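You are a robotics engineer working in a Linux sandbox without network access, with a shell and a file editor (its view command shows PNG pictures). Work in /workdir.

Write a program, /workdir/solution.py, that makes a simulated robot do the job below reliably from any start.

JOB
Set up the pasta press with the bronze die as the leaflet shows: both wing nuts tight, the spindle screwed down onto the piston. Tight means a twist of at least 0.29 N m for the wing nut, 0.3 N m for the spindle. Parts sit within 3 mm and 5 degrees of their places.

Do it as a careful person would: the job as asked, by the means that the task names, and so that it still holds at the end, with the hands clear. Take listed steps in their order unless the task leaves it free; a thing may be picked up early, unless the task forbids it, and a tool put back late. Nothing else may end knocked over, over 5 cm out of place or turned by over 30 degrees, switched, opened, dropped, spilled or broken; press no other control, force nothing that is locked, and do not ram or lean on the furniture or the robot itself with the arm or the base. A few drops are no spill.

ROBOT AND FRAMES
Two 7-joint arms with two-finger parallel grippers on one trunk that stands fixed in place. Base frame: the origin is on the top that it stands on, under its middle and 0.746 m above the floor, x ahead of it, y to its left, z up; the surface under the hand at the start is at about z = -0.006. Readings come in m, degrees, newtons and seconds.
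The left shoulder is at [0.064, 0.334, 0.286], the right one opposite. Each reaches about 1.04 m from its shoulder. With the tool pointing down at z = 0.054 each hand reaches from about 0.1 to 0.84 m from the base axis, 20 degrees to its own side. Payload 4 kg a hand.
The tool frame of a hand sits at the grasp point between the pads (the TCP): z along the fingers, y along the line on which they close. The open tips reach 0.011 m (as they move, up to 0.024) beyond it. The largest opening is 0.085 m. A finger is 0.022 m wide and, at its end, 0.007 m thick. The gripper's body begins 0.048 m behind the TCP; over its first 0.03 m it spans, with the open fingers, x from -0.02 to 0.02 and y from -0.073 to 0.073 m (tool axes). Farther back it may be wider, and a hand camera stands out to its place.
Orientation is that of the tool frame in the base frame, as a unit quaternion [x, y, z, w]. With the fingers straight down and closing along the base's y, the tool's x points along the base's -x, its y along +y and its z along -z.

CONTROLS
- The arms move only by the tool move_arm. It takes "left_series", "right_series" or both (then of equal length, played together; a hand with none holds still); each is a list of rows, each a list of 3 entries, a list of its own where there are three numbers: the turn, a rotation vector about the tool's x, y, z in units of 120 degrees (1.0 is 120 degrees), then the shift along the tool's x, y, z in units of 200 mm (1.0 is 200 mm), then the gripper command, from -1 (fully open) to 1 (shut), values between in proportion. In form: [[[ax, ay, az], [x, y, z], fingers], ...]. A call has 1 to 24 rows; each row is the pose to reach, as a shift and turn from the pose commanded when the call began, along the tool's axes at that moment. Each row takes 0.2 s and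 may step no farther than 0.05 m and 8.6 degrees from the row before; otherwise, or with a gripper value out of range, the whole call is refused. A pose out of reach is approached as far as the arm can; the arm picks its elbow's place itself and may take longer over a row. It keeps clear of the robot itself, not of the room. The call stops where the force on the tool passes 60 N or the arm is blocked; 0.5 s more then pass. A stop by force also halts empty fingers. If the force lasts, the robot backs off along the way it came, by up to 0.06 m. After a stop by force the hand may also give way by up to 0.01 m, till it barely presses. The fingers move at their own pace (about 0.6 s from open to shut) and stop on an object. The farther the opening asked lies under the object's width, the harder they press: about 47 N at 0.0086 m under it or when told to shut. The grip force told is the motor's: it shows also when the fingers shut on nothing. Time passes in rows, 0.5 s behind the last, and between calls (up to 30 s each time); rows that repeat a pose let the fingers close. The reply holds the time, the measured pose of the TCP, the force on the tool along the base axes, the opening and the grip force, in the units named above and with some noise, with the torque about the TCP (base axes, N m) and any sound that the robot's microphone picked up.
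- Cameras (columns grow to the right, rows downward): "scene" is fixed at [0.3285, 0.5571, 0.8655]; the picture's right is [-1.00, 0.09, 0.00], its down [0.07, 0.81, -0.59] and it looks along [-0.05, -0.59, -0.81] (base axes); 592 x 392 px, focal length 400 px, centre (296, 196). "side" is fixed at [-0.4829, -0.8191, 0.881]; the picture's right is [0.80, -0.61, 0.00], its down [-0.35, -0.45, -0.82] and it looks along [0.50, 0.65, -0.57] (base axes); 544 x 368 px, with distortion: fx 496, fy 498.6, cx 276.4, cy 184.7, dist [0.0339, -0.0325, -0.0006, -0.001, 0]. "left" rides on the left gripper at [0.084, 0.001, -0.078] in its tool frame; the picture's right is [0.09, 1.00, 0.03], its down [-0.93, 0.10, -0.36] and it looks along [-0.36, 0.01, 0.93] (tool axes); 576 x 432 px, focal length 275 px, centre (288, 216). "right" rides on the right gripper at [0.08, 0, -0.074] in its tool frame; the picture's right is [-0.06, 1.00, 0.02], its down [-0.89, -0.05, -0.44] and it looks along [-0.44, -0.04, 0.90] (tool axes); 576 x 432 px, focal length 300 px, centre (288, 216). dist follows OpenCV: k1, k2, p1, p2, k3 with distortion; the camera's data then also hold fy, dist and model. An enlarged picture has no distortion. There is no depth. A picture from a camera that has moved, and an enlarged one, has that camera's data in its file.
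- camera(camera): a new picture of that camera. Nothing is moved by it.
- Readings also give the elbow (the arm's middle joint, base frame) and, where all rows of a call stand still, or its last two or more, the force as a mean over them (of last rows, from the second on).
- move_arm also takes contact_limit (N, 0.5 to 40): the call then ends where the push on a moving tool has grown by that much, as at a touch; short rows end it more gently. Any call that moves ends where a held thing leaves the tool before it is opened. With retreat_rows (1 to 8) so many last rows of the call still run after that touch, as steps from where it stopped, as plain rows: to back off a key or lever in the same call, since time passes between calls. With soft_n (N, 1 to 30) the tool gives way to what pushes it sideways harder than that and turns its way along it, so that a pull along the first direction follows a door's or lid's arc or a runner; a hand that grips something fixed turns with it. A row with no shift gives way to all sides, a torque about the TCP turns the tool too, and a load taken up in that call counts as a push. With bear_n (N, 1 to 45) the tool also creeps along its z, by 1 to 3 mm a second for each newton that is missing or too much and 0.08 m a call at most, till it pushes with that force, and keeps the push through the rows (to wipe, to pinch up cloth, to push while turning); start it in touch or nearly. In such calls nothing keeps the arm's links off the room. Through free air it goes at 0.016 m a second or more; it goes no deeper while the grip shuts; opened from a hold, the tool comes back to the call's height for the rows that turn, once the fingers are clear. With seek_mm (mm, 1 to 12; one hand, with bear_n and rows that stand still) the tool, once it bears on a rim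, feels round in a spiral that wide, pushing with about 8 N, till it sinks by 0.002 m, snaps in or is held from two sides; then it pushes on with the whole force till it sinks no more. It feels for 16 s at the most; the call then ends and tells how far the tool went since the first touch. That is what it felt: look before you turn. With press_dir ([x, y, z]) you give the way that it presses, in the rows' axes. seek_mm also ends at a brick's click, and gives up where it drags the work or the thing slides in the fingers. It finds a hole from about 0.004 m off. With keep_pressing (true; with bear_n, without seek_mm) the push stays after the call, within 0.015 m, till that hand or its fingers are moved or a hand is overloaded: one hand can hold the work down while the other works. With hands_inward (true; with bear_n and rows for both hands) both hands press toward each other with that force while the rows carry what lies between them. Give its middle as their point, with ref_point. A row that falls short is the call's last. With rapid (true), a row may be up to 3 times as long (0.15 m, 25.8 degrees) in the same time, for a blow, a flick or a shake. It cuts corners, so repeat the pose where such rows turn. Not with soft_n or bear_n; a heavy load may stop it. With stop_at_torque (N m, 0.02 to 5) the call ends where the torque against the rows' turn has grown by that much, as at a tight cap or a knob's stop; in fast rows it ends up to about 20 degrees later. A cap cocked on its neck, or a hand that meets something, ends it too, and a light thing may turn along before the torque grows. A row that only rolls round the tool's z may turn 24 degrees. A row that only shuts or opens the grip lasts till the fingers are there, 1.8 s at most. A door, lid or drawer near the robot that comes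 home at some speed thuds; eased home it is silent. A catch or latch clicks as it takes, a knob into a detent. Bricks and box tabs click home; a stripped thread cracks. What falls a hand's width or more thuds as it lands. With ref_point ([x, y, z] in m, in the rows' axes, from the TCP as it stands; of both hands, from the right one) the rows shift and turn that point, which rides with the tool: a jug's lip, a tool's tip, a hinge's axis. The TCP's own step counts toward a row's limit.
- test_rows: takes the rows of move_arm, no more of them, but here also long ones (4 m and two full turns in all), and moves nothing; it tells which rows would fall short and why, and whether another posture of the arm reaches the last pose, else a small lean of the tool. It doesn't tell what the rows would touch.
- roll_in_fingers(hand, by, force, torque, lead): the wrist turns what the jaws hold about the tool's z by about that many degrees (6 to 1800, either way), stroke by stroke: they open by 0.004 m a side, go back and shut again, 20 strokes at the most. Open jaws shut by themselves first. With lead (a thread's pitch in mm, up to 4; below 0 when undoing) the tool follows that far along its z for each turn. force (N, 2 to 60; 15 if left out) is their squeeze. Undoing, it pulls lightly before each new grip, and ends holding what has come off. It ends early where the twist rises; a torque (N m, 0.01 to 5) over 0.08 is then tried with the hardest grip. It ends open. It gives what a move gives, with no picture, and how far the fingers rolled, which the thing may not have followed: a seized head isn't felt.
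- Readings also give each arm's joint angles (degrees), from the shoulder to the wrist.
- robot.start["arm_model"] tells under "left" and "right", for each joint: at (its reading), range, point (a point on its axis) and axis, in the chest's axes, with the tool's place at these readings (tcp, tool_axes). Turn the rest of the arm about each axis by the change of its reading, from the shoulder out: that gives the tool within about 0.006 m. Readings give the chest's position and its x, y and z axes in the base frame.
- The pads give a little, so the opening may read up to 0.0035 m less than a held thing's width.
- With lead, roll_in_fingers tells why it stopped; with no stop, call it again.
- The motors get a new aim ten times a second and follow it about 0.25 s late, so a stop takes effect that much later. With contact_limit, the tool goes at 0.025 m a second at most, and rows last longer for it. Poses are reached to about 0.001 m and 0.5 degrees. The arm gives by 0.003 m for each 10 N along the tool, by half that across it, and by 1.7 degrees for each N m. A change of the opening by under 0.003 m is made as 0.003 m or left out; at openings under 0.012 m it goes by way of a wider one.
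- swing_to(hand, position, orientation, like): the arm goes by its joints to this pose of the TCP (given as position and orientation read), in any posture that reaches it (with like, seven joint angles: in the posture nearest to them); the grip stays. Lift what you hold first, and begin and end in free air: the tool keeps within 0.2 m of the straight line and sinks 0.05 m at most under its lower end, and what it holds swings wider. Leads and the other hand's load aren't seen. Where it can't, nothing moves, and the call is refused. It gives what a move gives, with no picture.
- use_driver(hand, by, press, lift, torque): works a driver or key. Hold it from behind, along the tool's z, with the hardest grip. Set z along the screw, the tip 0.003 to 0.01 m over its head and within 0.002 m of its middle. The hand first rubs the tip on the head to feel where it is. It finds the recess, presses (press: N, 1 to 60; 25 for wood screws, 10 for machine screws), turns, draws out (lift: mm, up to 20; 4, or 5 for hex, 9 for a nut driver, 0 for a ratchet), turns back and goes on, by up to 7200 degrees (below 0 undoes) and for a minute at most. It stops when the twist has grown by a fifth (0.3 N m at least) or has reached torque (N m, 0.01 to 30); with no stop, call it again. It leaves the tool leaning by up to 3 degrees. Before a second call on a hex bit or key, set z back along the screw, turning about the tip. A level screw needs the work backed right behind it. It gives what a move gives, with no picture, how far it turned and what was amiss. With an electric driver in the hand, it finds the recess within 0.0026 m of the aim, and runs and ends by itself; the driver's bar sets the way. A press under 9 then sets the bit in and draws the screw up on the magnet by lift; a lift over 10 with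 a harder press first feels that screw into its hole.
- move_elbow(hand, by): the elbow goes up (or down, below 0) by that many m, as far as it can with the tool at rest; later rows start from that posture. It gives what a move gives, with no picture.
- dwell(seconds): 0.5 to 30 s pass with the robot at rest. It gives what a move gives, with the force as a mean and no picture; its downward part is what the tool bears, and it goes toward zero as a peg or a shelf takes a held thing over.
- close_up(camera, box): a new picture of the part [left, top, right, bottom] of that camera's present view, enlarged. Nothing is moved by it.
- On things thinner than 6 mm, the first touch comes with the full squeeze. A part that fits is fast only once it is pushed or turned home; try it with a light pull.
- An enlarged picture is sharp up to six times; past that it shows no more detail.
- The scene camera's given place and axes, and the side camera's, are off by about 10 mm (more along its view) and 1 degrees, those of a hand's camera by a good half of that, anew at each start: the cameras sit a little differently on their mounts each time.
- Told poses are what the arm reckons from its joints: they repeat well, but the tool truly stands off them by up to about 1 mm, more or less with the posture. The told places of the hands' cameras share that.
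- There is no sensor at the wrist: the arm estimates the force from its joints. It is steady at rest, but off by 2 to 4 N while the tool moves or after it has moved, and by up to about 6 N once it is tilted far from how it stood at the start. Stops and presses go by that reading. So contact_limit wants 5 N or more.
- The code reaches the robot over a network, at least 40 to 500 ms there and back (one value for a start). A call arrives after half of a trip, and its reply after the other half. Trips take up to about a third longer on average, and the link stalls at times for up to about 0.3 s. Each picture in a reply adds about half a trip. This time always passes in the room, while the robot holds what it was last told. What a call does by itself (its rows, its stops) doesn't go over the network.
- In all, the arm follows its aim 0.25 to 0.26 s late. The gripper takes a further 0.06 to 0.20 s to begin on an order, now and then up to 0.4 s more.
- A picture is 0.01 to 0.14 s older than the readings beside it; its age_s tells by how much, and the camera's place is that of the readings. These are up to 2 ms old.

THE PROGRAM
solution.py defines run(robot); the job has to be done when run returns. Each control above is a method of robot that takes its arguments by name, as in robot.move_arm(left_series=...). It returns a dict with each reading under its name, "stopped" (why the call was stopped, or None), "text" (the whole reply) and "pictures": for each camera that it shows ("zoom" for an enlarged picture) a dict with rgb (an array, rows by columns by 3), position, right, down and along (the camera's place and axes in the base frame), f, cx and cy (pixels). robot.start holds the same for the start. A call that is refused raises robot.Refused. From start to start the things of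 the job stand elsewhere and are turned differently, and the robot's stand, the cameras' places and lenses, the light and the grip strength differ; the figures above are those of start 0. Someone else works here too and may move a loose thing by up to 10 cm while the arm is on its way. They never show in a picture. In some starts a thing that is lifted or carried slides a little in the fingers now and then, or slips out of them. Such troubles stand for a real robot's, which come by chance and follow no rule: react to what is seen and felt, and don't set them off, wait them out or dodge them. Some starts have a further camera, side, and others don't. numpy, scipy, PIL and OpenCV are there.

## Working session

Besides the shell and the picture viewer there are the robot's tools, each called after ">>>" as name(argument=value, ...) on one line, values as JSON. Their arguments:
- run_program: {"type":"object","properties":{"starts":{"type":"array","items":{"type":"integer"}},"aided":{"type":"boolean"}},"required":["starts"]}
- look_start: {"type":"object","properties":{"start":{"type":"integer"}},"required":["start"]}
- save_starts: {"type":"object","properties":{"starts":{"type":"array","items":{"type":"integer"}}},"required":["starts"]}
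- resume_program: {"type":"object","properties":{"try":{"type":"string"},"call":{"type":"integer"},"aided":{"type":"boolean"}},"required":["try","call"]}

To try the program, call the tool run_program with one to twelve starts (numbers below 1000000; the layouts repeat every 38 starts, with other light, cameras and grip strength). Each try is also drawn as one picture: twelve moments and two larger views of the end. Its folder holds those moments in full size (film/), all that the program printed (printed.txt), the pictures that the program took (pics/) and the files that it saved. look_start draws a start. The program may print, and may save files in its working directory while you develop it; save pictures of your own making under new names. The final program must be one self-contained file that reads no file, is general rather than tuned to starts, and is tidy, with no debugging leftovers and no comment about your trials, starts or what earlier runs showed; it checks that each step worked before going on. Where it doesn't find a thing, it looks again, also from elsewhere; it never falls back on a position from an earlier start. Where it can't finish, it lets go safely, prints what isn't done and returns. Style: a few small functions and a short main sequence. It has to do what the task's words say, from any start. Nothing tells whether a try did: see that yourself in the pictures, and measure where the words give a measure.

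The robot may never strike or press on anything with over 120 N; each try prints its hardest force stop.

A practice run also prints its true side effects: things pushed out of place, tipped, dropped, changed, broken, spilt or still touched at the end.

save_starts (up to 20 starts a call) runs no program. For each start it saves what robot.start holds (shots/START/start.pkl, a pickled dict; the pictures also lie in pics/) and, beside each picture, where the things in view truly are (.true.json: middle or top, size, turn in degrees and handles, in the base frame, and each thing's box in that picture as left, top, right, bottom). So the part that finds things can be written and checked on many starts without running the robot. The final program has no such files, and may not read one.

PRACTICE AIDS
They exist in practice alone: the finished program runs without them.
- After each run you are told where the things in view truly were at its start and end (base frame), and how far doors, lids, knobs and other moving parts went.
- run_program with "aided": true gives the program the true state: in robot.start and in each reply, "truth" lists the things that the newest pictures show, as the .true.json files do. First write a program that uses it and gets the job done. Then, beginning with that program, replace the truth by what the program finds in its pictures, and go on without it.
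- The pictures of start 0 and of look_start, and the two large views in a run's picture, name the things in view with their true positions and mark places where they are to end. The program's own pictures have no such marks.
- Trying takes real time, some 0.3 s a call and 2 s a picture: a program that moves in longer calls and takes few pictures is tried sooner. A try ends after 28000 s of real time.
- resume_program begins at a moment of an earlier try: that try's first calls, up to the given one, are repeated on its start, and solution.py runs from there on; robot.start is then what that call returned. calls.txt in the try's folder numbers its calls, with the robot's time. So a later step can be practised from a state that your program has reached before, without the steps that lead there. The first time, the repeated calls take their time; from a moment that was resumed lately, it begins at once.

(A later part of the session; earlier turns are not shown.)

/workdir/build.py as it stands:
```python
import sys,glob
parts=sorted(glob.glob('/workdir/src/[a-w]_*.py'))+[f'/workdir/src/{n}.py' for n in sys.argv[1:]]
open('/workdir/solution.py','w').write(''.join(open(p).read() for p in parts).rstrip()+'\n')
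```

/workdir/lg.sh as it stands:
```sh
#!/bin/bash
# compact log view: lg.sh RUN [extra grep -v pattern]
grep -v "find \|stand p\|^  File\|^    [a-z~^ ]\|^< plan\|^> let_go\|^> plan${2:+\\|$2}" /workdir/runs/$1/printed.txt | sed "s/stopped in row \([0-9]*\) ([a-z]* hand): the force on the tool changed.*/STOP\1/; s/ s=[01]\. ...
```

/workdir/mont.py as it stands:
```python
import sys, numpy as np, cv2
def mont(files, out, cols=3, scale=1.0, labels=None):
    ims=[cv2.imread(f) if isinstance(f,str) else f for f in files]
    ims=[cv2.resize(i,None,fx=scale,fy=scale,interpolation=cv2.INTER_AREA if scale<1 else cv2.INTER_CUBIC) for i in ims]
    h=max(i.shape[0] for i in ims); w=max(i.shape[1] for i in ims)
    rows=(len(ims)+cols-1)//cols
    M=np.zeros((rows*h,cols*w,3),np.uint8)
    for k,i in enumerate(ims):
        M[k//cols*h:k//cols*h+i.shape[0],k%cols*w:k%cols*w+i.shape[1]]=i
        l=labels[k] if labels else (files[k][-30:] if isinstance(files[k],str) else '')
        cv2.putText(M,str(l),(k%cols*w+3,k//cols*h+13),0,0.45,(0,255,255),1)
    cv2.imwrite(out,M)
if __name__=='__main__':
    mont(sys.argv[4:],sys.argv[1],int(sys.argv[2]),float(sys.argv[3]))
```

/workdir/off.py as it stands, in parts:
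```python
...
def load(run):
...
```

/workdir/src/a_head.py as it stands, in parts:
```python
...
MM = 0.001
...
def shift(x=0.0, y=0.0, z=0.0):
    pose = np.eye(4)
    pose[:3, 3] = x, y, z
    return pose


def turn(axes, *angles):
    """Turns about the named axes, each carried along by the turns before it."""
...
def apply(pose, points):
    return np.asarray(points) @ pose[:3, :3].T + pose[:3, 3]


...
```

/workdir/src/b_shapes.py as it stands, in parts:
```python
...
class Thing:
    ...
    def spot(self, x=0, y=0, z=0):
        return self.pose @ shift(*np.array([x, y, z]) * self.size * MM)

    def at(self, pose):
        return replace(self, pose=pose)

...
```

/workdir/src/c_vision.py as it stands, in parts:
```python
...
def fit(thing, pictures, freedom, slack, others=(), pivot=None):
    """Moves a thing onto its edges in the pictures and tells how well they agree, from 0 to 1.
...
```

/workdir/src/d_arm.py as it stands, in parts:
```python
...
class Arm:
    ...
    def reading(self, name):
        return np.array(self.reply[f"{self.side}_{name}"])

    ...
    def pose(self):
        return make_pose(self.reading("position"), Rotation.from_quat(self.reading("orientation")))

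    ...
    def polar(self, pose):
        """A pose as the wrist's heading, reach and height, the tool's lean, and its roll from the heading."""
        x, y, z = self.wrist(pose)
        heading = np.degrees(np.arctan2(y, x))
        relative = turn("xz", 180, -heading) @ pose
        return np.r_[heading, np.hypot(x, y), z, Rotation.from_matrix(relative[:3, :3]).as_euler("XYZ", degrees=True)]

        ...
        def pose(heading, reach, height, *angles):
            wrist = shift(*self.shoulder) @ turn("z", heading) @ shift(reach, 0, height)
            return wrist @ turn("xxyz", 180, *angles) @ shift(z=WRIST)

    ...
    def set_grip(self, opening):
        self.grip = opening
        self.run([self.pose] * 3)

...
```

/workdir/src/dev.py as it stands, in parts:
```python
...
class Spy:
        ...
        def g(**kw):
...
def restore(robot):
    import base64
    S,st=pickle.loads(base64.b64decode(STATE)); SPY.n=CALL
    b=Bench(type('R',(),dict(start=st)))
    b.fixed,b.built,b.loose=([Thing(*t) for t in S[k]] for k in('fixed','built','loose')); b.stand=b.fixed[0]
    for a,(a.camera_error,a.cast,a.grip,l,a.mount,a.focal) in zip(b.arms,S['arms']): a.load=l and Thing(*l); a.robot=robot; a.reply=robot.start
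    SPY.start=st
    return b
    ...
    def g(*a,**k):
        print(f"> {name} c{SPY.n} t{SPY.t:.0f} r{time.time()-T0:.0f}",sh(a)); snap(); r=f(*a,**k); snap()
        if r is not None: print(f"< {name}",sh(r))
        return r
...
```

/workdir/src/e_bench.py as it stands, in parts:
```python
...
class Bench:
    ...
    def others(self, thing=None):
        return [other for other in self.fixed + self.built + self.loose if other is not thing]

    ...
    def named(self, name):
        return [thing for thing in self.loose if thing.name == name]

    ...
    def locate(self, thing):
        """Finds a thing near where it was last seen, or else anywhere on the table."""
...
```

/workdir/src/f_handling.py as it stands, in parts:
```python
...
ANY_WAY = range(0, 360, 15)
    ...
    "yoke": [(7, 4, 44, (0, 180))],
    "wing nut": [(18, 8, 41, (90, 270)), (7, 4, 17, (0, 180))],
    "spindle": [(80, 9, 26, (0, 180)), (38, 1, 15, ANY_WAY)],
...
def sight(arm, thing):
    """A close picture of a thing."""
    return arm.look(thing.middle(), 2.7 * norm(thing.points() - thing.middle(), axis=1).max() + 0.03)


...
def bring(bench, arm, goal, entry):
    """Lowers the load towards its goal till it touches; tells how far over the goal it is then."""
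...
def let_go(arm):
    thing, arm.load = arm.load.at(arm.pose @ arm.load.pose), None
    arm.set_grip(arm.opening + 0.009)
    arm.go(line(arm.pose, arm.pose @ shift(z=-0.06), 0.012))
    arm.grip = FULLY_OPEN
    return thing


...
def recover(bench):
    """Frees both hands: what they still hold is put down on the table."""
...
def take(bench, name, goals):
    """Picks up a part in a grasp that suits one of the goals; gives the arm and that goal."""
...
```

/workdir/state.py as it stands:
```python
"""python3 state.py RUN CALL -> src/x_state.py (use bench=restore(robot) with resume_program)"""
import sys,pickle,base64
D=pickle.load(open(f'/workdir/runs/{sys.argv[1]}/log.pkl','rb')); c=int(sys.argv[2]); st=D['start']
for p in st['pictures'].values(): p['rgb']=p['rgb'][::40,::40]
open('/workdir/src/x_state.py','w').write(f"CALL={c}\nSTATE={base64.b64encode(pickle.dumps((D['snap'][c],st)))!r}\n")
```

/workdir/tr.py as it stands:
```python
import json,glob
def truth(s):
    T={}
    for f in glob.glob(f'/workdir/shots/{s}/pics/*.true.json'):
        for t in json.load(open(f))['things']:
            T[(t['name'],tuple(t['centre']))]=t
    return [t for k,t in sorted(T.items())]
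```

```bash
cd /workdir && ./lg.sh 018_start3 | sed -n 8,90p; python3 off.py 018_start2 19 24 25
```

```text
> recover c101 t218 r192 
   fit#10 bronze die p[28, 29] q=0.95 [179.4 455.5 -6.9 y1.2 t0.0] moved [-0.2 -0.7  0. ]
> relay c114 t251 r216  bronze die[179.4 455.5 -6.9 y1.2 t0.0]
> pick c115 t251 r218  bronze die[179.4 455.5 -6.9 y1.2 t0.0] grasp left w47 [3.3 3.3 26.7 y45.0 t165.0]
   fit#11 bronze die p[30] q=0.90 [179.7 455.6 -6.9 y1.2 t0.0] moved [ 0.3  0.  -0. ]
   fit#12 bronze die p[31] q=0.88 [179.8 455.5 -7.0 y1.1 t0.0] moved [ 0.1 -0.1 -0.1]
   c120 t263 l cl [183.5 458.8 19.2 y46.2 t165.0] F[-0.5, 0.0, -0.3] T[-0.02, -0.04, 0.02] w59.2 g0.1  
   fit#13 bronze die p[32] q=0.77 [179.4 454.1 32.7 y0.9 t0.4] moved [-0.3 -0.9 -0.2]
> bring c123 t268 r231   [68.7 152.2 -6.9 y-120.0 t0.0] 
   fit#14 bronze die p[33] q=0.79 [69.3 152.5 17.5 y-120.3 t0.1] moved [-0.  -0.4 -0.1]
   fit#15 bronze die p[34] q=0.82 [68.1 152.1 -2.1 y-120.4 t0.1] moved [-0.2 -0.2 -0. ]
   c131 t282 l cl [70.4 147.5 19.8 y-74.3 t165.4] F[-1.7, 1.4, -3.3] T[-0.17, -0.09, 0.05] w46.5 g49.0 STOP6
< bring -0.0001
< let_go bronze die[68.6 152.8 -7.0 y-119.9 t0.1]
< relay bronze die[68.6 152.8 -7.0 y-119.9 t0.1]
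> pick c137 t298 r258  bronze die[68.6 152.8 -7.0 y-119.9 t0.1] grasp right w47 [-0.0 -0.0 27.3 y-150.0 t180.0]
   fit#16 bronze die p[36] q=0.89 [68.6 152.1 -6.6 y-120.5 t0.1] moved [-0.  -0.7  0.4]
   fit#17 bronze die p[37] q=0.86 [68.9 152.3 -6.2 y-120.5 t0.1] moved [0.3 0.2 0.3]
   c143 t317 r cl [68.9 152.0 21.4 y89.6 t179.8] F[0.5, -1.1, -0.3] T[0.28, -0.06, 0.0] w59.2 g0.0  
   fit#18 bronze die p[38] q=0.83 [69.3 151.6 33.6 y-120.5 t0.4] moved [-0.4 -0.6 -0.6]
> bring c146 t321 r279   [228.7 72.2 41.0 y-167.5 t0.0] 0.0047
   fit#19 bronze die p[39] q=0.86 [227.8 72.2 71.1 y-167.7 t0.3] moved [-0.1  0.2  0.2]
   fit#20 bronze die p[40] q=0.87 [229.1 72.4 50.6 y-167.6 t0.2] moved [ 0.1 -0.2  0.3]
   c154 t337 r cl [228.9 72.3 68.9 y42.2 t179.3] F[-0.7, -0.6, -1.5] T[0.33, -0.12, 0.1] w46.5 g48.8 STOP10
< bring 0.0008
< let_go bronze die[228.7 72.4 41.8 y-167.6 t0.2]
   fit#21 bronze die p[42] q=0.95 [229.1 72.9 41.7 y-167.6 t0.0] moved [ 0.3  0.5 -0.1]
  IN STAND [ 0.7 -0.3 51.8]
> pick c160 t350 r306  barrel[342.7 186.2 -6.9 y0.0 t0.0] grasp left w53 [0.0 -0.0 73.3 y-30.0 t180.0]
   fit#22 barrel p[43] q=0.75 [344.2 186.4 -7.1 y8.1 t0.0] moved [ 1.5  0.1 -0.2]
   fit#23 barrel p[44] q=0.88 [344.2 186.7 -7.1 y5.4 t0.0] moved [-0.1  0.4 -0.1]
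   c165 t361 l cl [344.0 187.0 66.5 y-24.2 t179.9] F[-0.8, 0.5, 1.1] T[-0.11, 0.01, 0.17] w65.1 g0.1  
   fit#24 barrel p[45] q=0.87 [344.2 186.4 32.5 y5.4 t0.1] moved [-0.2 -0.  -0.2]
> bring c168 t365 r319   [228.7 72.2 45.7 y-32.5 t0.0] 0.0085
   fit#25 barrel p[46] q=0.87 [229.3 71.8 79.0 y-32.2 t0.1] moved [0.3 0.1 0.4]
   fit#26 barrel p[47] q=0.90 [229.1 72.7 59.4 y-32.7 t0.1] moved [ 0.2 -0.2  0.1]
   c175 t378 l cl [228.3 71.9 119.8 y-62.3 t179.7] F[-2.8, 0.5, -6.5] T[-0.1, -0.27, 0.1] w51.4 g49.1 STOP12
< bring 0.0004
< let_go barrel[228.8 71.8 46.2 y-32.3 t0.1]
   fit#27 barrel p[49] q=0.85 [228.6 71.2 45.3 y-32.2 t0.1] moved [-0.2 -0.6 -0.9]
  IN STAND [-1.1  0.2 55.5]
> pick c179 t382 r340  piston[428.7 340.2 -6.9 y0.0 t0.0] grasp left w13 [0.0 -0.0 44.1 y-0.0 t180.0]
   fit#28 piston p[50] q=0.83 [429.4 340.0 -7.1 y0.5 t0.0] moved [ 0.7 -0.2 -0.2]
   fit#29 piston p[51] q=0.76 [429.5 339.7 -7.3 y0.6 t0.0] moved [ 0.1 -0.4 -0.2]
   c184 t395 l cl [430.3 339.4 37.3 y0.8 t179.6] F[-2.1, -0.1, 1.5] T[0.08, -0.24, 0.1] w25.5 g0.1  
   c185 t396 l cl [430.0 339.7 37.0 y0.7 t179.7] F[-2.7, 0.4, 0.4] T[-0.03, -0.24, 0.08] w25.5 g0.0  
   fit#30 piston p[52] q=0.64 [428.2 339.2 33.1 y0.6 t0.8] moved [-1.2 -0.1 -0.2]
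> bring c188 t400 r353   [228.7 72.2 93.7 y-92.5 t0.0] 0.0235
   fit#31 piston p[53] q=0.66 [228.9 71.0 141.4 y-92.2 t0.3] moved [-0.1 -1.3  0.3]
   fit#32 piston p[54] q=0.70 [228.5 71.7 122.4 y-92.7 t0.2] moved [-0.1  0.4  0.5]
   c195 t414 l cl [229.2 72.9 155.1 y-92.9 t179.1] F[-2.9, 0.2, -2.7] T[-0.08, -0.21, 0.29] w13.3 g48.7 STOP11
< bring 0.0179
< let_go piston[228.7 72.7 111.6 y-92.7 t0.1]
   fit#33 piston p[56] q=0.80 [228.9 72.4 111.5 y-92.6 t1.0] moved [ 0.2 -0.4 -0.1]
  IN STAND [  0.2  -0.2 125.9]
> relay c198 t418 r372  yoke[56.7 -135.8 -6.9 y164.0 t0.0]
> pick c199 t418 r374  yoke[56.7 -135.8 -6.9 y164.0 t0.0] grasp left w41 [-0.0 0.0 25.3 y180.0 t180.0]
   fit#34 yoke p[57] q=0.87 [57.0 -134.9 -6.8 y164.2 t0.0] moved [0.2 0.8 0.1]
   fit#35 yoke p[58] q=0.86 [57.3 -135.0 -6.8 y164.2 t0.0] moved [ 0.3 -0.   0. ]
   c204 t431 l cl [57.6 -135.5 18.7 y-15.6 t179.8] F[-2.3, -0.6, -0.6] T[0.04, -0.28, 0.17] w53.9 g0.0  
   fit#36 yoke p[59] q=0.83 [56.5 -135.5 33.4 y164.4 t0.1] moved [-1.1 -0.6 -0.3]
> bring c207 t434 r388   [148.7 -117.8 -6.9 y105.0 t0.0] 
   fit#37 yoke p[60] q=0.81 [148.7 -117.8 18.2 y105.2 t0.2] moved [-0.2 -0.4  0.4]
   fit#38 yoke p[61] q=0.81 [148.7 -117.6 -2.8 y104.8 t0.2] moved [-0.1 -0.1 -0.2]
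   c214 t446 l cl [149.0 -119.0 19.3 y-75.3 t179.8] F[-1.3, -0.2, -2.9] T[-0.05, -0.02, 0.15] w41.3 g48.7 STOP7
< bring 0.0003
< let_go yoke[148.3 -118.8 -6.6 y104.8 t0.1]
< relay yoke[148.3 -118.8 -6.6 y104.8 t0.1]
> relay c216 t450 r406  yoke[148.3 -118.8 -6.6 y104.8 t0.1]
> pick c217 t450 r408  yoke[148.3 -118.8 -6.6 y104.8 t0.1] grasp left w41 [-0.0 0.0 25.3 y180.0 t180.0]
   fit#39 yoke p[63] q=0.52 [144.7 -115.6 -6.9 y107.9 t0.1] moved [-3.6  3.2 -0.3]
   fit#40 yoke p[64] q=0.85 [144.9 -115.8 -6.9 y111.0 t0.1] moved [ 0.2 -0.2 -0.1]
   c222 t459 l cl [145.3 -115.9 18.7 y-69.0 t179.8] F[-1.7, 0.3, -1.0] T[-0.09, -0.14, 0.23] w53.9 g0.0  
   fit#41 yoke p[65] q=0.81 [144.5 -115.5 32.9 y111.0 t0.1] moved [-0.3  0.7  0.5]
> bring c225 t463 r420   [148.7 -117.8 -6.9 y105.0 t0.0] 
   fit#42 yoke p[66] q=0.82 [148.7 -117.8 18.5 y105.2 t0.2] moved [ 0.3 -0.8 -0. ]
   fit#43 yoke p[67] q=0.83 [148.8 -117.5 -2.3 y105.2 t0.3] moved [ 0.   0.2 -0. ]
   c232 t473 l cl [148.7 -119.0 18.8 y-74.9 t179.9] F[-2.5, -0.3, -2.6] T[-0.01, -0.28, 0.03] w41.3 g48.9 STOP7
< bring 0.0005
< let_go yoke[148.5 -118.7 -6.4 y105.2 t0.3]
< relay yoke[148.5 -118.7 -6.4 y105.2 t0.3]
> relay c234 t477 r435  yoke[148.5 -118.7 -6.4 y105.2 t0.3]
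> pick c235 t477 r437  yoke[148.5 -118.7 -6.4 y105.2 t0.3] grasp left w41 [-0.0 0.0 25.3 y180.0 t180.0]
```

View /workdir/v/a.png

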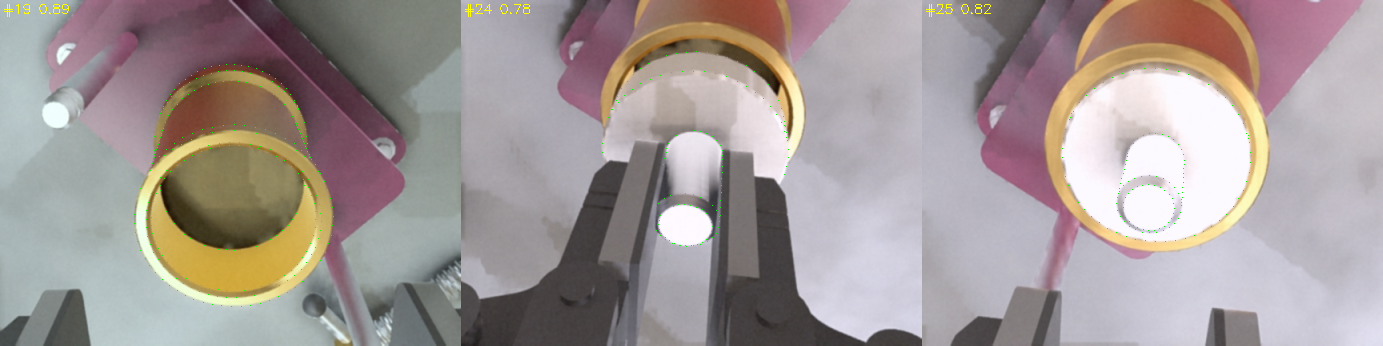

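```bash
cd /workdir && ./lg.sh 018_start2 | sed -n 1,52p; cat src/x_exp.py; grep -n "" runs/018_start2/calls.txt | sed -n 125,150p | cut -c1-150; ls runs/018_start2
```

```text
   fit#6 wing nut p[24, 25] q=0.68 [429.5 -287.5 24.3 y148.5 t0.0] moved [0.4 0.2 0.2]
   fit#7 wing nut p[24, 25] q=0.66 [430.4 -352.9 24.1 y47.6 t0.0] moved [ 0.3  0.3 -0.1]
> pick c91 t149 r141  bronze die[265.5 281.4 -10.0 y0.0 t0.0] grasp right w50 [0.0 0.0 27.2 y75.0 t180.0]
   fit#8 bronze die p[26] q=0.87 [264.2 282.1 -9.7 y-0.3 t0.0] moved [-1.3  0.7  0.2]
   fit#9 bronze die p[27] q=0.86 [264.4 281.8 -9.5 y-0.2 t0.0] moved [ 0.2 -0.3  0.2]
   c97 t164 r cl [264.5 281.7 18.1 y75.0 t179.8] F[0.5, -0.7, 0.1] T[0.0, 0.19, 0.01] w62.4 g0.1  
   fit#10 bronze die p[28] q=0.84 [264.8 281.8 30.3 y0.0 t0.5] moved [ 0.5 -0.3 -0.1]
> bring c100 t168 r155   [297.5 15.4 41.2 y-26.6 t0.0] 0.0050
   fit#11 bronze die p[29] q=0.86 [296.5 15.0 71.4 y-26.8 t0.3] moved [ 0.  -0.2  0.2]
   fit#12 bronze die p[30] q=0.88 [296.9 15.6 51.2 y-26.7 t0.2] moved [-0.1  0.2 -0.4]
   c110 t181 r cl [297.1 15.2 68.7 y48.2 t179.5] F[0.6, 0.8, -1.0] T[-0.03, 0.15, 0.02] w49.6 g61.6 STOP10
< bring 0.0002
< let_go bronze die[297.3 15.0 41.4 y-26.7 t0.2]
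   fit#13 bronze die p[32] q=0.93 [297.5 15.6 41.7 y-26.8 t0.2] moved [0.2 0.6 0.3]
  IN STAND [ 0.2 -0.  51.5]
> pick c114 t185 r176  barrel[61.5 205.4 -10.0 y0.0 t0.0] grasp right w56 [0.0 -0.0 76.2 y-45.0 t180.0]
   fit#14 barrel p[33] q=0.86 [60.7 204.9 -9.8 y0.6 t0.0] moved [-0.8 -0.5  0.2]
   fit#15 barrel p[34] q=0.85 [60.8 204.8 -9.7 y-0.9 t0.0] moved [ 0.1 -0.1  0.1]
   c120 t199 r cl [60.7 205.3 66.5 y-45.7 t179.7] F[0.4, -1.3, 1.9] T[0.32, 0.16, -0.01] w68.3 g0.1  
   fit#16 barrel p[35] q=0.81 [60.7 205.5 30.9 y-1.2 t0.1] moved [0.3 0.4 0.4]
> bring c123 t202 r191   [297.5 15.4 46.2 y93.4 t0.0] 0.0090
   fit#17 barrel p[36] q=0.86 [297.3 15.1 80.3 y92.9 t0.2] moved [ 0.4  0.5 -0. ]
   fit#18 barrel p[37] q=0.87 [296.3 15.4 60.4 y93.3 t0.3] moved [-0.4 -0.2 -0.3]
   c133 t218 r cl [296.8 14.8 122.6 y49.6 t179.6] F[1.0, -2.3, -1.2] T[0.39, 0.2, -0.13] w55.2 g61.4 STOP13
< bring 0.0003
< let_go barrel[297.1 15.2 46.5 y93.6 t0.1]
   fit#19 barrel p[39] q=0.89 [297.2 15.6 46.4 y93.6 t0.1] moved [ 0.2  0.4 -0.1]
  IN STAND [ 0.2  0.2 56.2]
> pick c139 t231 r221  piston[387.5 115.4 -10.0 y0.0 t0.0] grasp left w14 [0.0 -0.0 45.4 y-30.0 t180.0]
   fit#20 piston p[40] q=0.81 [387.5 115.4 -10.0 y-0.2 t0.0] moved [ 0.1 -0.1 -0. ]
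   fit#21 piston p[41] q=0.77 [387.5 115.4 -9.9 y-0.4 t0.0] moved [-0.   0.1  0.1]
   c144 t240 l cl [387.9 115.4 35.2 y-30.1 t179.7] F[-0.5, 0.0, 0.8] T[0.16, 0.1, 0.13] w26.3 g0.1  
   fit#22 piston p[42] q=0.72 [387.6 115.7 31.3 y-0.4 t1.0] moved [0.3 0.8 0.2]
> bring c147 t243 r232   [297.5 15.4 97.4 y-26.6 t0.0] 0.0251
   fit#23 piston p[43] q=0.77 [297.1 14.9 147.1 y-26.6 t0.1] moved [-0.4  0.   0.1]
   fit#24 piston p[44] q=0.78 [297.9 16.2 127.1 y-26.5 t0.1] moved [ 0.2 -0.3  0. ]
   c154 t253 l cl [297.8 14.5 160.1 y-56.7 t179.2] F[0.4, 0.8, -0.7] T[-0.3, 0.11, 0.15] w14.0 g60.9 STOP12
< bring 0.0179
< let_go piston[298.3 14.4 115.3 y-27.0 t0.2]
   fit#25 piston p[46] q=0.82 [298.3 14.0 115.8 y-27.1 t0.9] moved [ 0.  -0.5  0.5]
  IN STAND [ -1.5  -0.8 125.3]
> relay c157 t256 r247  yoke[317.5 -350.6 -10.0 y60.0 t0.0]
> pick c161 t265 r253  yoke[317.5 -350.6 -10.0 y60.0 t0.0] grasp right w44 [0.0 -0.0 25.1 y-0.0 t180.0]
   fit#26 yoke p[47] q=0.86 [319.0 -349.2 -9.4 y58.8 t0.0] moved [1.6 1.4 0.5]
   fit#27 yoke p[48] q=0.87 [318.9 -348.9 -9.5 y58.8 t0.0] moved [-0.2  0.3 -0. ]
   c166 t274 r cl [318.6 -349.9 15.9 y58.8 t179.7] F[0.7, -1.2, 1.0] T[0.23, 0.07, -0.02] w56.3 g0.2  
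   c167 t274 r cl [319.4 -349.1 15.9 y58.8 t179.7] F[0.1, -1.3, 0.9] T[0.21, 0.07, -0.03] w56.3 g0.0  
   fit#28 yoke p[49] q=0.85 [318.7 -348.3 30.7 y58.9 t0.1] moved [ 0.5 -0.4  0.1]
> bring c170 t278 r266   [137.5 145.4 -10.0 y75.0 t0.0] 
   fit#29 yoke p[50] q=0.84 [137.8 145.7 14.5 y74.9 t0.2] moved [0.1 0.3 0.4]
   fit#30 yoke p[51] q=0.86 [137.5 145.6 -4.7 y74.9 t0.2] moved [-0.  -0.5 -0.4]
   c178 t292 r cl [137.4 145.2 15.9 y75.1 t179.8] F[1.4, -1.5, -1.6] T[0.27, 0.21, 0.01] w44.0 g61.7 STOP6
def run(robot):
    bench=Bench(robot)
    for arm in bench.arms: arm.swing(bench.rest(arm))
    a=bench.arms[0]
    def e(g): v=to_vector(a.pose@inv(g)); return f"{((a.pose-g)[:3,3]*1e3).round(1)} {v[3:].round(2)}"
    def off(g,d,r): p=from_vector([0,0,0,r,r,r])@g; p[:3,3]=g[:3,3]+d*MM; return p
    for yaw,d,r in ((30,2.6,1.3),(120,2.6,0),(200,1.5,.7),(70,4,2),(150,2.6,1.3)):
        g=pointing_down([.27+yaw*1e-4,.0,.25],yaw); a.run(a.arc(a.pose,g)+[g]); print('arrive',d,r,e(g))
        for k in range(4): a.run([off(g,d,r),g,g]); print('  trim',e(g))
        g=shift(z=-.02)@g; a.run(line(a.pose,g,.0013),contact_limit=8); print('  down',e(g))
125:125 209.8 s move_arm
126:126 209.9 s close_up
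127:127 211.2 s move_arm
128:128 211.4 s close_up
129:129 211.7 s camera
130:130 212.9 s move_arm
131:131 213.8 s move_arm
132:132 214.7 s move_arm
133:133 218.0 s move_arm
134:134 219.7 s move_arm
135:135 221.6 s move_arm
136:136 221.8 s close_up
137:137 229.2 s move_arm
138:138 230.7 s swing_to
139:139 230.9 s test_rows
140:140 235.1 s move_arm
141:141 235.3 s close_up
142:142 237.2 s move_arm
143:143 237.3 s close_up
144:144 240.0 s move_arm
145:145 241.7 s move_arm
146:146 243.4 s move_arm
147:147 243.5 s close_up
148:148 246.6 s move_arm
149:149 246.8 s close_up
150:150 248.0 s move_arm
calls.txt
film
film.png
log.pkl
pics
printed.txt
solution.py
```

```bash
cd /workdir && python3 state.py 018_start2 154 && cat > src/x_exp.py <<'EOF'
def about(arm,centre,angle): 
    c=shift(*centre[:3,3]); return c@turn('z',-angle)@inv(c)@arm.pose
def screw(arm,goal,pitch):
    w=arm.opening
    for stroke in range(22):
        for k in range(6):
            arm.run([shift(z=-pitch*a/360)@about(arm,goal,a) for a in (15,30)],bear_n=5)
            if abs(arm.reading('torque')[2])>0.7: return
        if stroke in(0,4): sight(arm,arm.load.at(arm.pose@arm.load.pose))
        arm.set_grip(w+.007)
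        arm.run([about(arm,goal,-a) for a in np.linspace(0,180,24)[1:]],stop_at_torque=2)
        arm.set_grip(w-.012)
def run(robot):
    bench=restore(robot); arm=bench.arms[0]
    for f in (8,12,16,20,25,30,40):
        arm.run([arm.pose]*6,bear_n=f)
        if (arm.pose@arm.load.pose)[2,3]<.0985: break
    thing=let_go(arm)
    fit(thing,[sight(arm,thing)],[.003,.003,.003,2,2,2],.004,bench.others())
    print('  IN STAND',apply(inv(bench.stand.frame),thing.pose[:3,3]).round(1))
    bench.built.append(thing)
    for name,x,z,entry,spins in [('yoke',0,132,22,(0,180)),('wing nut',56,153.5,0,ANY_WAY)]:
        goals=[bench.stand.spot(x=x,z=z)@turn('z',s) for s in spins]
        for k in range(4):
            try:
                arm,goal=take(bench,name,goals)
                if name=='wing nut': goal=min(goals,key=lambda g:abs(arm.polar(g@inv(arm.load.pose))[5]+90))
                bring(bench,arm,goal,entry*MM*bench.stand.size); break
            except Trouble as t:
                print('TROUBLE',t); recover(bench)
                for th in bench.named(name): bench.locate(th)
        if name=='wing nut': screw(arm,goal,.00125)
        thing=let_go(arm)
        fit(thing,[sight(arm,thing)],[.003,.003,.003,2,2,2],.004,bench.others())
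        print('  IN STAND',apply(inv(bench.stand.frame),thing.pose[:3,3]).round(1))
        bench.built.append(thing)
EOF
python3 build.py x_state x_exp dev
```

```text
(no output)
```

>>> resume_program(try="018_start2", call=154)

```text
start 2: the program ran to its end; ended at 459 s after 118 calls; force stops 0; side effects: none; picture: runs/019_start2/film.png
truly, at the start (base frame, m): bronze die middle [0.264, 0.282, -0.002], turned -136.0 degrees; loaded barrel middle [0.061, 0.205, 0.029], turned -78.0 degrees; piston middle [0.387, 0.115, 0.009], turned -56.0 degrees; yoke middle [0.319, -0.349, 0.006], turned -121.0 degrees; wing nut middle [0.43, -0.288, 0.036], turned 149.0 degrees; wing nut middle [0.431, -0.353, 0.036], turned 48.0 degrees; spindle middle [0.291, -0.145, 0.002], turned -90.0 degrees; leaflet middle [0.564, 0.093, 0.119], turned -82.0 degrees; parts block middle [0.434, -0.263, 0.012], turned -83.0 degrees; steel ribbon die middle [0.359, 0.246, -0.002], turned -126.0 degrees
truly, at the end (base frame, m): bronze die middle [0.297, 0.015, 0.049], turned -163.0 degrees; loaded barrel middle [0.298, 0.015, 0.085], turned 18.0 degrees; piston middle [0.298, 0.015, 0.117], turned -83.0 degrees; yoke middle [0.298, 0.016, 0.138], turned -86.0 degrees; wing nut middle [0.43, -0.288, 0.036], turned 149.0 degrees; wing nut middle [0.431, -0.353, 0.036], turned 48.0 degrees; spindle middle [0.291, -0.145, 0.002], turned -90.0 degrees; parts block middle [0.434, -0.263, 0.012], turned -83.0 degrees; flour bag middle [0.709, -0.368, 0.087]; flour bag middle [0.697, -0.56, 0.087]; steel ribbon die middle [0.359, 0.246, -0.002], turned -126.0 degrees
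```

```bash
cd /workdir && ./lg.sh 019_start2 | head -70
```

```text
   c155 t255 l {'bear_n': 8} [297.7 14.6 159.7 y-56.7 t178.9] F[0.4, 1.4, 7.6] T[-0.16, 0.12, 0.13] w14.0 g60.7  
   c156 t257 l {'bear_n': 12} [297.9 14.7 155.7 y-56.5 t179.0] F[-3.0, 2.5, 9.5] T[0.07, -0.12, 0.14] w14.0 g60.6  
   c157 t258 l {'bear_n': 16} [297.9 14.5 148.2 y-56.5 t178.9] F[-1.4, -0.5, 10.1] T[0.16, -0.16, 0.25] w14.0 g61.0  
   c158 t260 l {'bear_n': 20} [298.0 14.0 144.2 y-56.5 t179.1] F[-1.9, 1.9, 20.8] T[0.45, 0.12, 0.17] w14.0 g61.2  
   c159 t262 l {'bear_n': 25} [298.2 13.7 143.9 y-56.5 t179.0] F[-2.4, 2.8, 24.3] T[0.5, -0.01, 0.35] w14.0 g60.6  
   c160 t264 l {'bear_n': 30} [298.3 13.5 143.8 y-56.5 t178.9] F[-4.5, 2.6, 27.8] T[0.49, -0.07, 0.28] w14.0 g61.0  
   c161 t266 l {'bear_n': 40} [298.3 13.5 143.8 y-56.5 t178.8] F[-6.2, 5.6, 38.6] T[0.45, -0.02, 0.22] w14.0 g61.2  
< let_go piston[298.9 13.1 99.0 y-26.8 t0.4]
   fit#0 piston p[0] q=0.86 [298.5 14.3 98.5 y-26.8 t0.3] moved [-0.4  1.2 -0.5]
  IN STAND [ -1.2  -1.  108.1]
> pick c168 t278 r223  yoke[317.5 -350.6 -10.0 y60.0 t0.0] grasp right w44 [0.0 -0.0 25.1 y-0.0 t180.0]
   fit#1 yoke p[1] q=0.86 [319.4 -348.9 -9.5 y58.9 t0.0] moved [1.9 1.7 0.5]
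   fit#2 yoke p[2] q=0.86 [319.2 -349.1 -9.5 y58.8 t0.0] moved [-0.1 -0.2 -0. ]
   c173 t286 r cl [319.8 -350.1 15.6 y58.7 t179.7] F[1.1, -0.1, 1.4] T[-0.02, 0.21, 0.02] w56.3 g0.0  
   c174 t287 r cl [319.3 -348.5 15.5 y58.7 t179.7] F[1.3, -0.7, 0.9] T[0.24, 0.21, -0.01] w56.3 g0.0  
   fit#3 yoke p[3] q=0.85 [318.6 -349.4 30.8 y58.8 t0.2] moved [-1.4 -0.6  0.5]
> bring c177 t290 r234   [297.5 15.4 122.5 y93.4 t0.0] 0.0221
   fit#4 yoke p[4] q=0.80 [295.4 16.5 168.5 y93.5 t0.4] moved [ 0.5  0.2 -0.4]
   fit#5 yoke p[5] q=0.80 [297.4 15.3 149.7 y93.5 t0.4] moved [0.1 0.2 0.5]
   c184 t304 r cl [297.5 16.5 147.9 y93.5 t179.8] F[1.0, -1.6, -2.1] T[0.3, 0.21, 0.04] w44.0 g62.0 STOP23
< bring 0.0007
< let_go yoke[297.8 15.8 123.2 y93.5 t0.2]
   fit#6 yoke p[7] q=0.81 [297.8 15.5 122.8 y93.4 t0.2] moved [ 0.  -0.3 -0.4]
  IN STAND [  0.1  -0.3 132.4]
> pick c188 t308 r257  wing nut[429.5 -287.5 24.3 y148.5 t0.0] grasp right w17 [-0.0 0.0 27.3 y180.0 t180.0]
   fit#7 wing nut p[8] q=0.73 [429.7 -287.6 24.5 y148.3 t0.0] moved [ 0.2 -0.1  0.2]
   fit#8 wing nut p[9] q=0.67 [429.4 -287.6 24.7 y148.1 t0.0] moved [-0.2 -0.1  0.2]
   c193 t319 r cl [429.3 -287.3 56.2 y-32.0 t180.0] F[0.8, -0.7, 1.0] T[0.15, 0.22, -0.01] w28.8 g0.1 STOP9
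TROUBLE the right arm stopped: STOP9
> recover c193 t319 r265 
   fit#9 wing nut p[10, 11] q=0.69 [429.5 -287.5 24.0 y148.5 t0.0] moved [ 0.1  0.2 -0.2]
   fit#10 wing nut p[12, 13] q=0.62 [430.6 -352.6 24.6 y48.2 t0.0] moved [0.1 0.3 0.4]
> pick c209 t346 r289  wing nut[429.5 -287.5 24.0 y148.5 t0.0] grasp right w17 [-0.0 0.0 27.3 y180.0 t180.0]
   fit#11 wing nut p[14] q=0.68 [429.4 -287.6 24.2 y148.3 t0.0] moved [-0.1 -0.2  0.2]
   fit#12 wing nut p[15] q=0.68 [429.5 -287.7 24.4 y148.2 t0.0] moved [ 0.1 -0.1  0.3]
   c214 t356 r cl [430.6 -287.3 56.2 y-31.9 t179.8] F[0.3, -1.7, 1.5] T[0.04, 0.22, 0.05] w28.8 g0.1 STOP9
TROUBLE the right arm stopped: STOP9
> recover c214 t356 r296 
   fit#13 wing nut p[16, 17] q=0.69 [429.4 -287.6 24.0 y148.6 t0.0] moved [-0.1  0.1 -0.2]
   fit#14 wing nut p[18, 19] q=0.61 [430.6 -352.6 25.1 y47.6 t0.0] moved [ 0.1 -0.   0.9]
> pick c230 t383 r319  wing nut[429.4 -287.6 24.0 y148.6 t0.0] grasp right w17 [-0.0 0.0 27.3 y180.0 t180.0]
   fit#15 wing nut p[20] q=0.74 [429.2 -287.3 24.2 y148.3 t0.0] moved [-0.2  0.3  0.2]
   fit#16 wing nut p[21] q=0.68 [429.2 -287.5 24.4 y148.1 t0.0] moved [-0.  -0.2  0.2]
   c235 t393 r cl [429.5 -287.2 56.3 y-31.9 t179.8] F[0.0, -0.8, 1.3] T[0.03, 0.27, 0.1] w29.1 g0.0 STOP9
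TROUBLE the right arm stopped: STOP9
> recover c235 t393 r326 
   fit#17 wing nut p[22, 23] q=0.67 [429.4 -287.3 23.7 y148.9 t0.0] moved [ 0.2  0.2 -0.5]
   fit#18 wing nut p[24, 25] q=0.63 [430.7 -352.4 24.7 y47.7 t0.0] moved [1.6 0.2 0.5]
> pick c251 t421 r351  wing nut[429.4 -287.3 23.7 y148.9 t0.0] grasp right w17 [-0.0 0.0 27.3 y180.0 t180.0]
   fit#19 wing nut p[26] q=0.69 [429.3 -287.3 23.9 y148.4 t0.0] moved [-0.1 -0.   0.2]
   fit#20 wing nut p[27] q=0.67 [429.3 -287.5 24.2 y148.2 t0.0] moved [ 0.  -0.1  0.3]
   c256 t431 r cl [429.9 -286.4 56.0 y-31.8 t179.8] F[-0.9, -1.0, 2.2] T[0.05, 0.03, 0.2] w28.8 g0.0 STOP9
TROUBLE the right arm stopped: STOP9
> recover c256 t431 r357 
   fit#21 wing nut p[28, 29] q=0.66 [429.4 -287.4 24.7 y149.1 t0.0] moved [0.1 0.1 0.5]
   fit#22 wing nut p[30, 31] q=0.62 [430.6 -352.7 24.3 y48.2 t0.0] moved [-0.  -0.3  0.1]
> screw c271 t458 r379  [297.5 15.4 122.5 y93.4 t0.0] 0.0013
CRASH Traceback (most recent call last):
Refused: row 4 steps farther than a row can; nothing moved

END c272 t458 r380
```

```bash
cd /workdir && python3 off.py 019_start2 7 8 9 10
```

```text
(no output)
```

View /workdir/v/a.png

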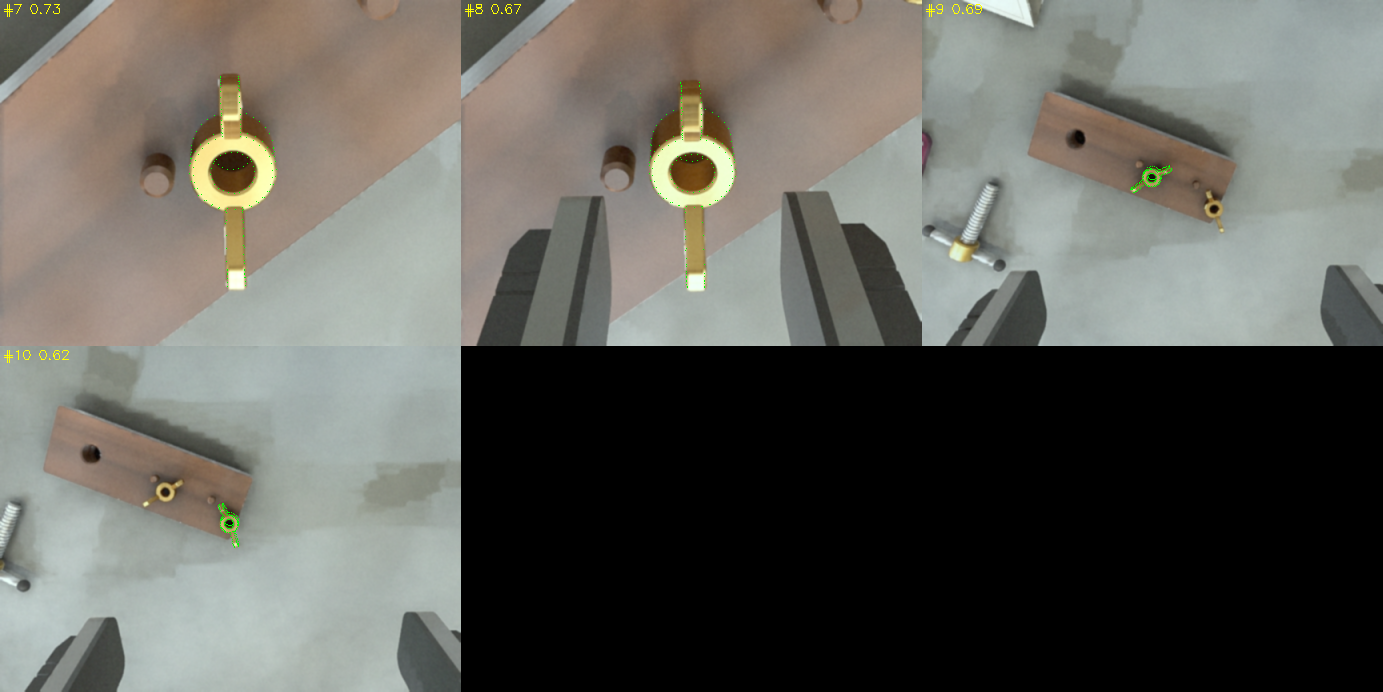

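```bash
cd /workdir && sed -i 's/    "wing nut": \[(18, 8, 41, (90, 270)), (7, 4, 17, (0, 180))\],/    "wing nut": [(18, 7, 41, (90, 270))],/' src/f_handling.py && python3 - <<'EOF'
import pickle
D=pickle.load(open('runs/019_start2/log.pkl','rb')); print({k:[t[0] for t in v['built']] for k,v in D['snap'].items() if 180<k<190})
EOF
python3 state.py 019_start2 188 && cat > src/x_exp.py <<'EOF'
def about(arm,centre,angle): 
    c=shift(*centre[:3,3]); return c@turn('z',-angle)@inv(c)@arm.pose
def screw(arm,goal,pitch):
    w=arm.opening
    for stroke in range(22):
        for k in range(4):
            arm.run([shift(z=-pitch*a/360)@about(arm,goal,a) for a in np.linspace(0,45,7)[1:]],bear_n=5)
            if abs(arm.reading('torque')[2])>0.7: return
        if stroke in(0,4): sight(arm,arm.load.at(arm.pose@arm.load.pose))
        arm.set_grip(w+.007)
        arm.run([about(arm,goal,-a) for a in np.linspace(0,180,24)[1:]],stop_at_torque=2)
        arm.set_grip(w-.012)
def run(robot):
    bench=restore(robot)
    for name,x,z,entry,spins in [('wing nut',56,153.5,0,ANY_WAY)]:
        goals=[bench.stand.spot(x=x,z=z)@turn('z',s) for s in spins]
        arm,goal=take(bench,name,goals)
        if name=='wing nut': goal=min(goals,key=lambda g:abs(arm.polar(g@inv(arm.load.pose))[5]+90))
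        bring(bench,arm,goal,entry*MM*bench.stand.size)
        if name=='wing nut': screw(arm,goal,.00125)
        thing=let_go(arm)
        fit(thing,[sight(arm,thing)],[.003,.003,.003,2,2,2],.004,bench.others())
        print('  IN STAND',apply(inv(bench.stand.frame),thing.pose[:3,3]).round(1))
        bench.built.append(thing)
EOF
python3 build.py x_state x_exp dev
```

```text
{184: ['bronze die', 'barrel', 'piston'], 186: ['bronze die', 'barrel', 'piston'], 187: ['bronze die', 'barrel', 'piston', 'yoke'], 188: ['bronze die', 'barrel', 'piston', 'yoke']}
```

>>> resume_program(try="019_start2", call=188)

```text
start 2: the program ran to its end; ended at 706 s after 176 calls; force stops 0; side effects: the hand isn't clear of press barrel; press nut0 was turned back after it was tightened; picture: runs/020_start2/film.png
truly, at the start (base frame, m): bronze die middle [0.264, 0.282, -0.002], turned -136.0 degrees; loaded barrel middle [0.061, 0.205, 0.029], turned -78.0 degrees; piston middle [0.387, 0.115, 0.009], turned -56.0 degrees; yoke middle [0.319, -0.349, 0.006], turned -121.0 degrees; wing nut middle [0.43, -0.288, 0.036], turned 149.0 degrees; wing nut middle [0.431, -0.353, 0.036], turned 48.0 degrees; spindle middle [0.291, -0.145, 0.002], turned -90.0 degrees; leaflet middle [0.564, 0.093, 0.119], turned -82.0 degrees; parts block middle [0.434, -0.263, 0.012], turned -83.0 degrees; steel ribbon die middle [0.359, 0.246, -0.002], turned -126.0 degrees
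truly, at the end (base frame, m): loaded barrel middle [0.298, 0.015, 0.085], turned 17.0 degrees; piston middle [0.299, 0.015, 0.117], turned -84.0 degrees; yoke middle [0.297, 0.015, 0.138], turned -86.0 degrees; wing nut middle [0.294, 0.071, 0.149], turned 159.0 degrees; wing nut middle [0.431, -0.353, 0.036], turned 48.0 degrees; spindle middle [0.291, -0.145, 0.002], turned -90.0 degrees; steel ribbon die middle [0.359, 0.246, -0.002], turned -126.0 degrees; parts block middle [0.434, -0.263, 0.012], turned -83.0 degrees; leaflet middle [0.564, 0.093, 0.119], turned -82.0 degrees
```

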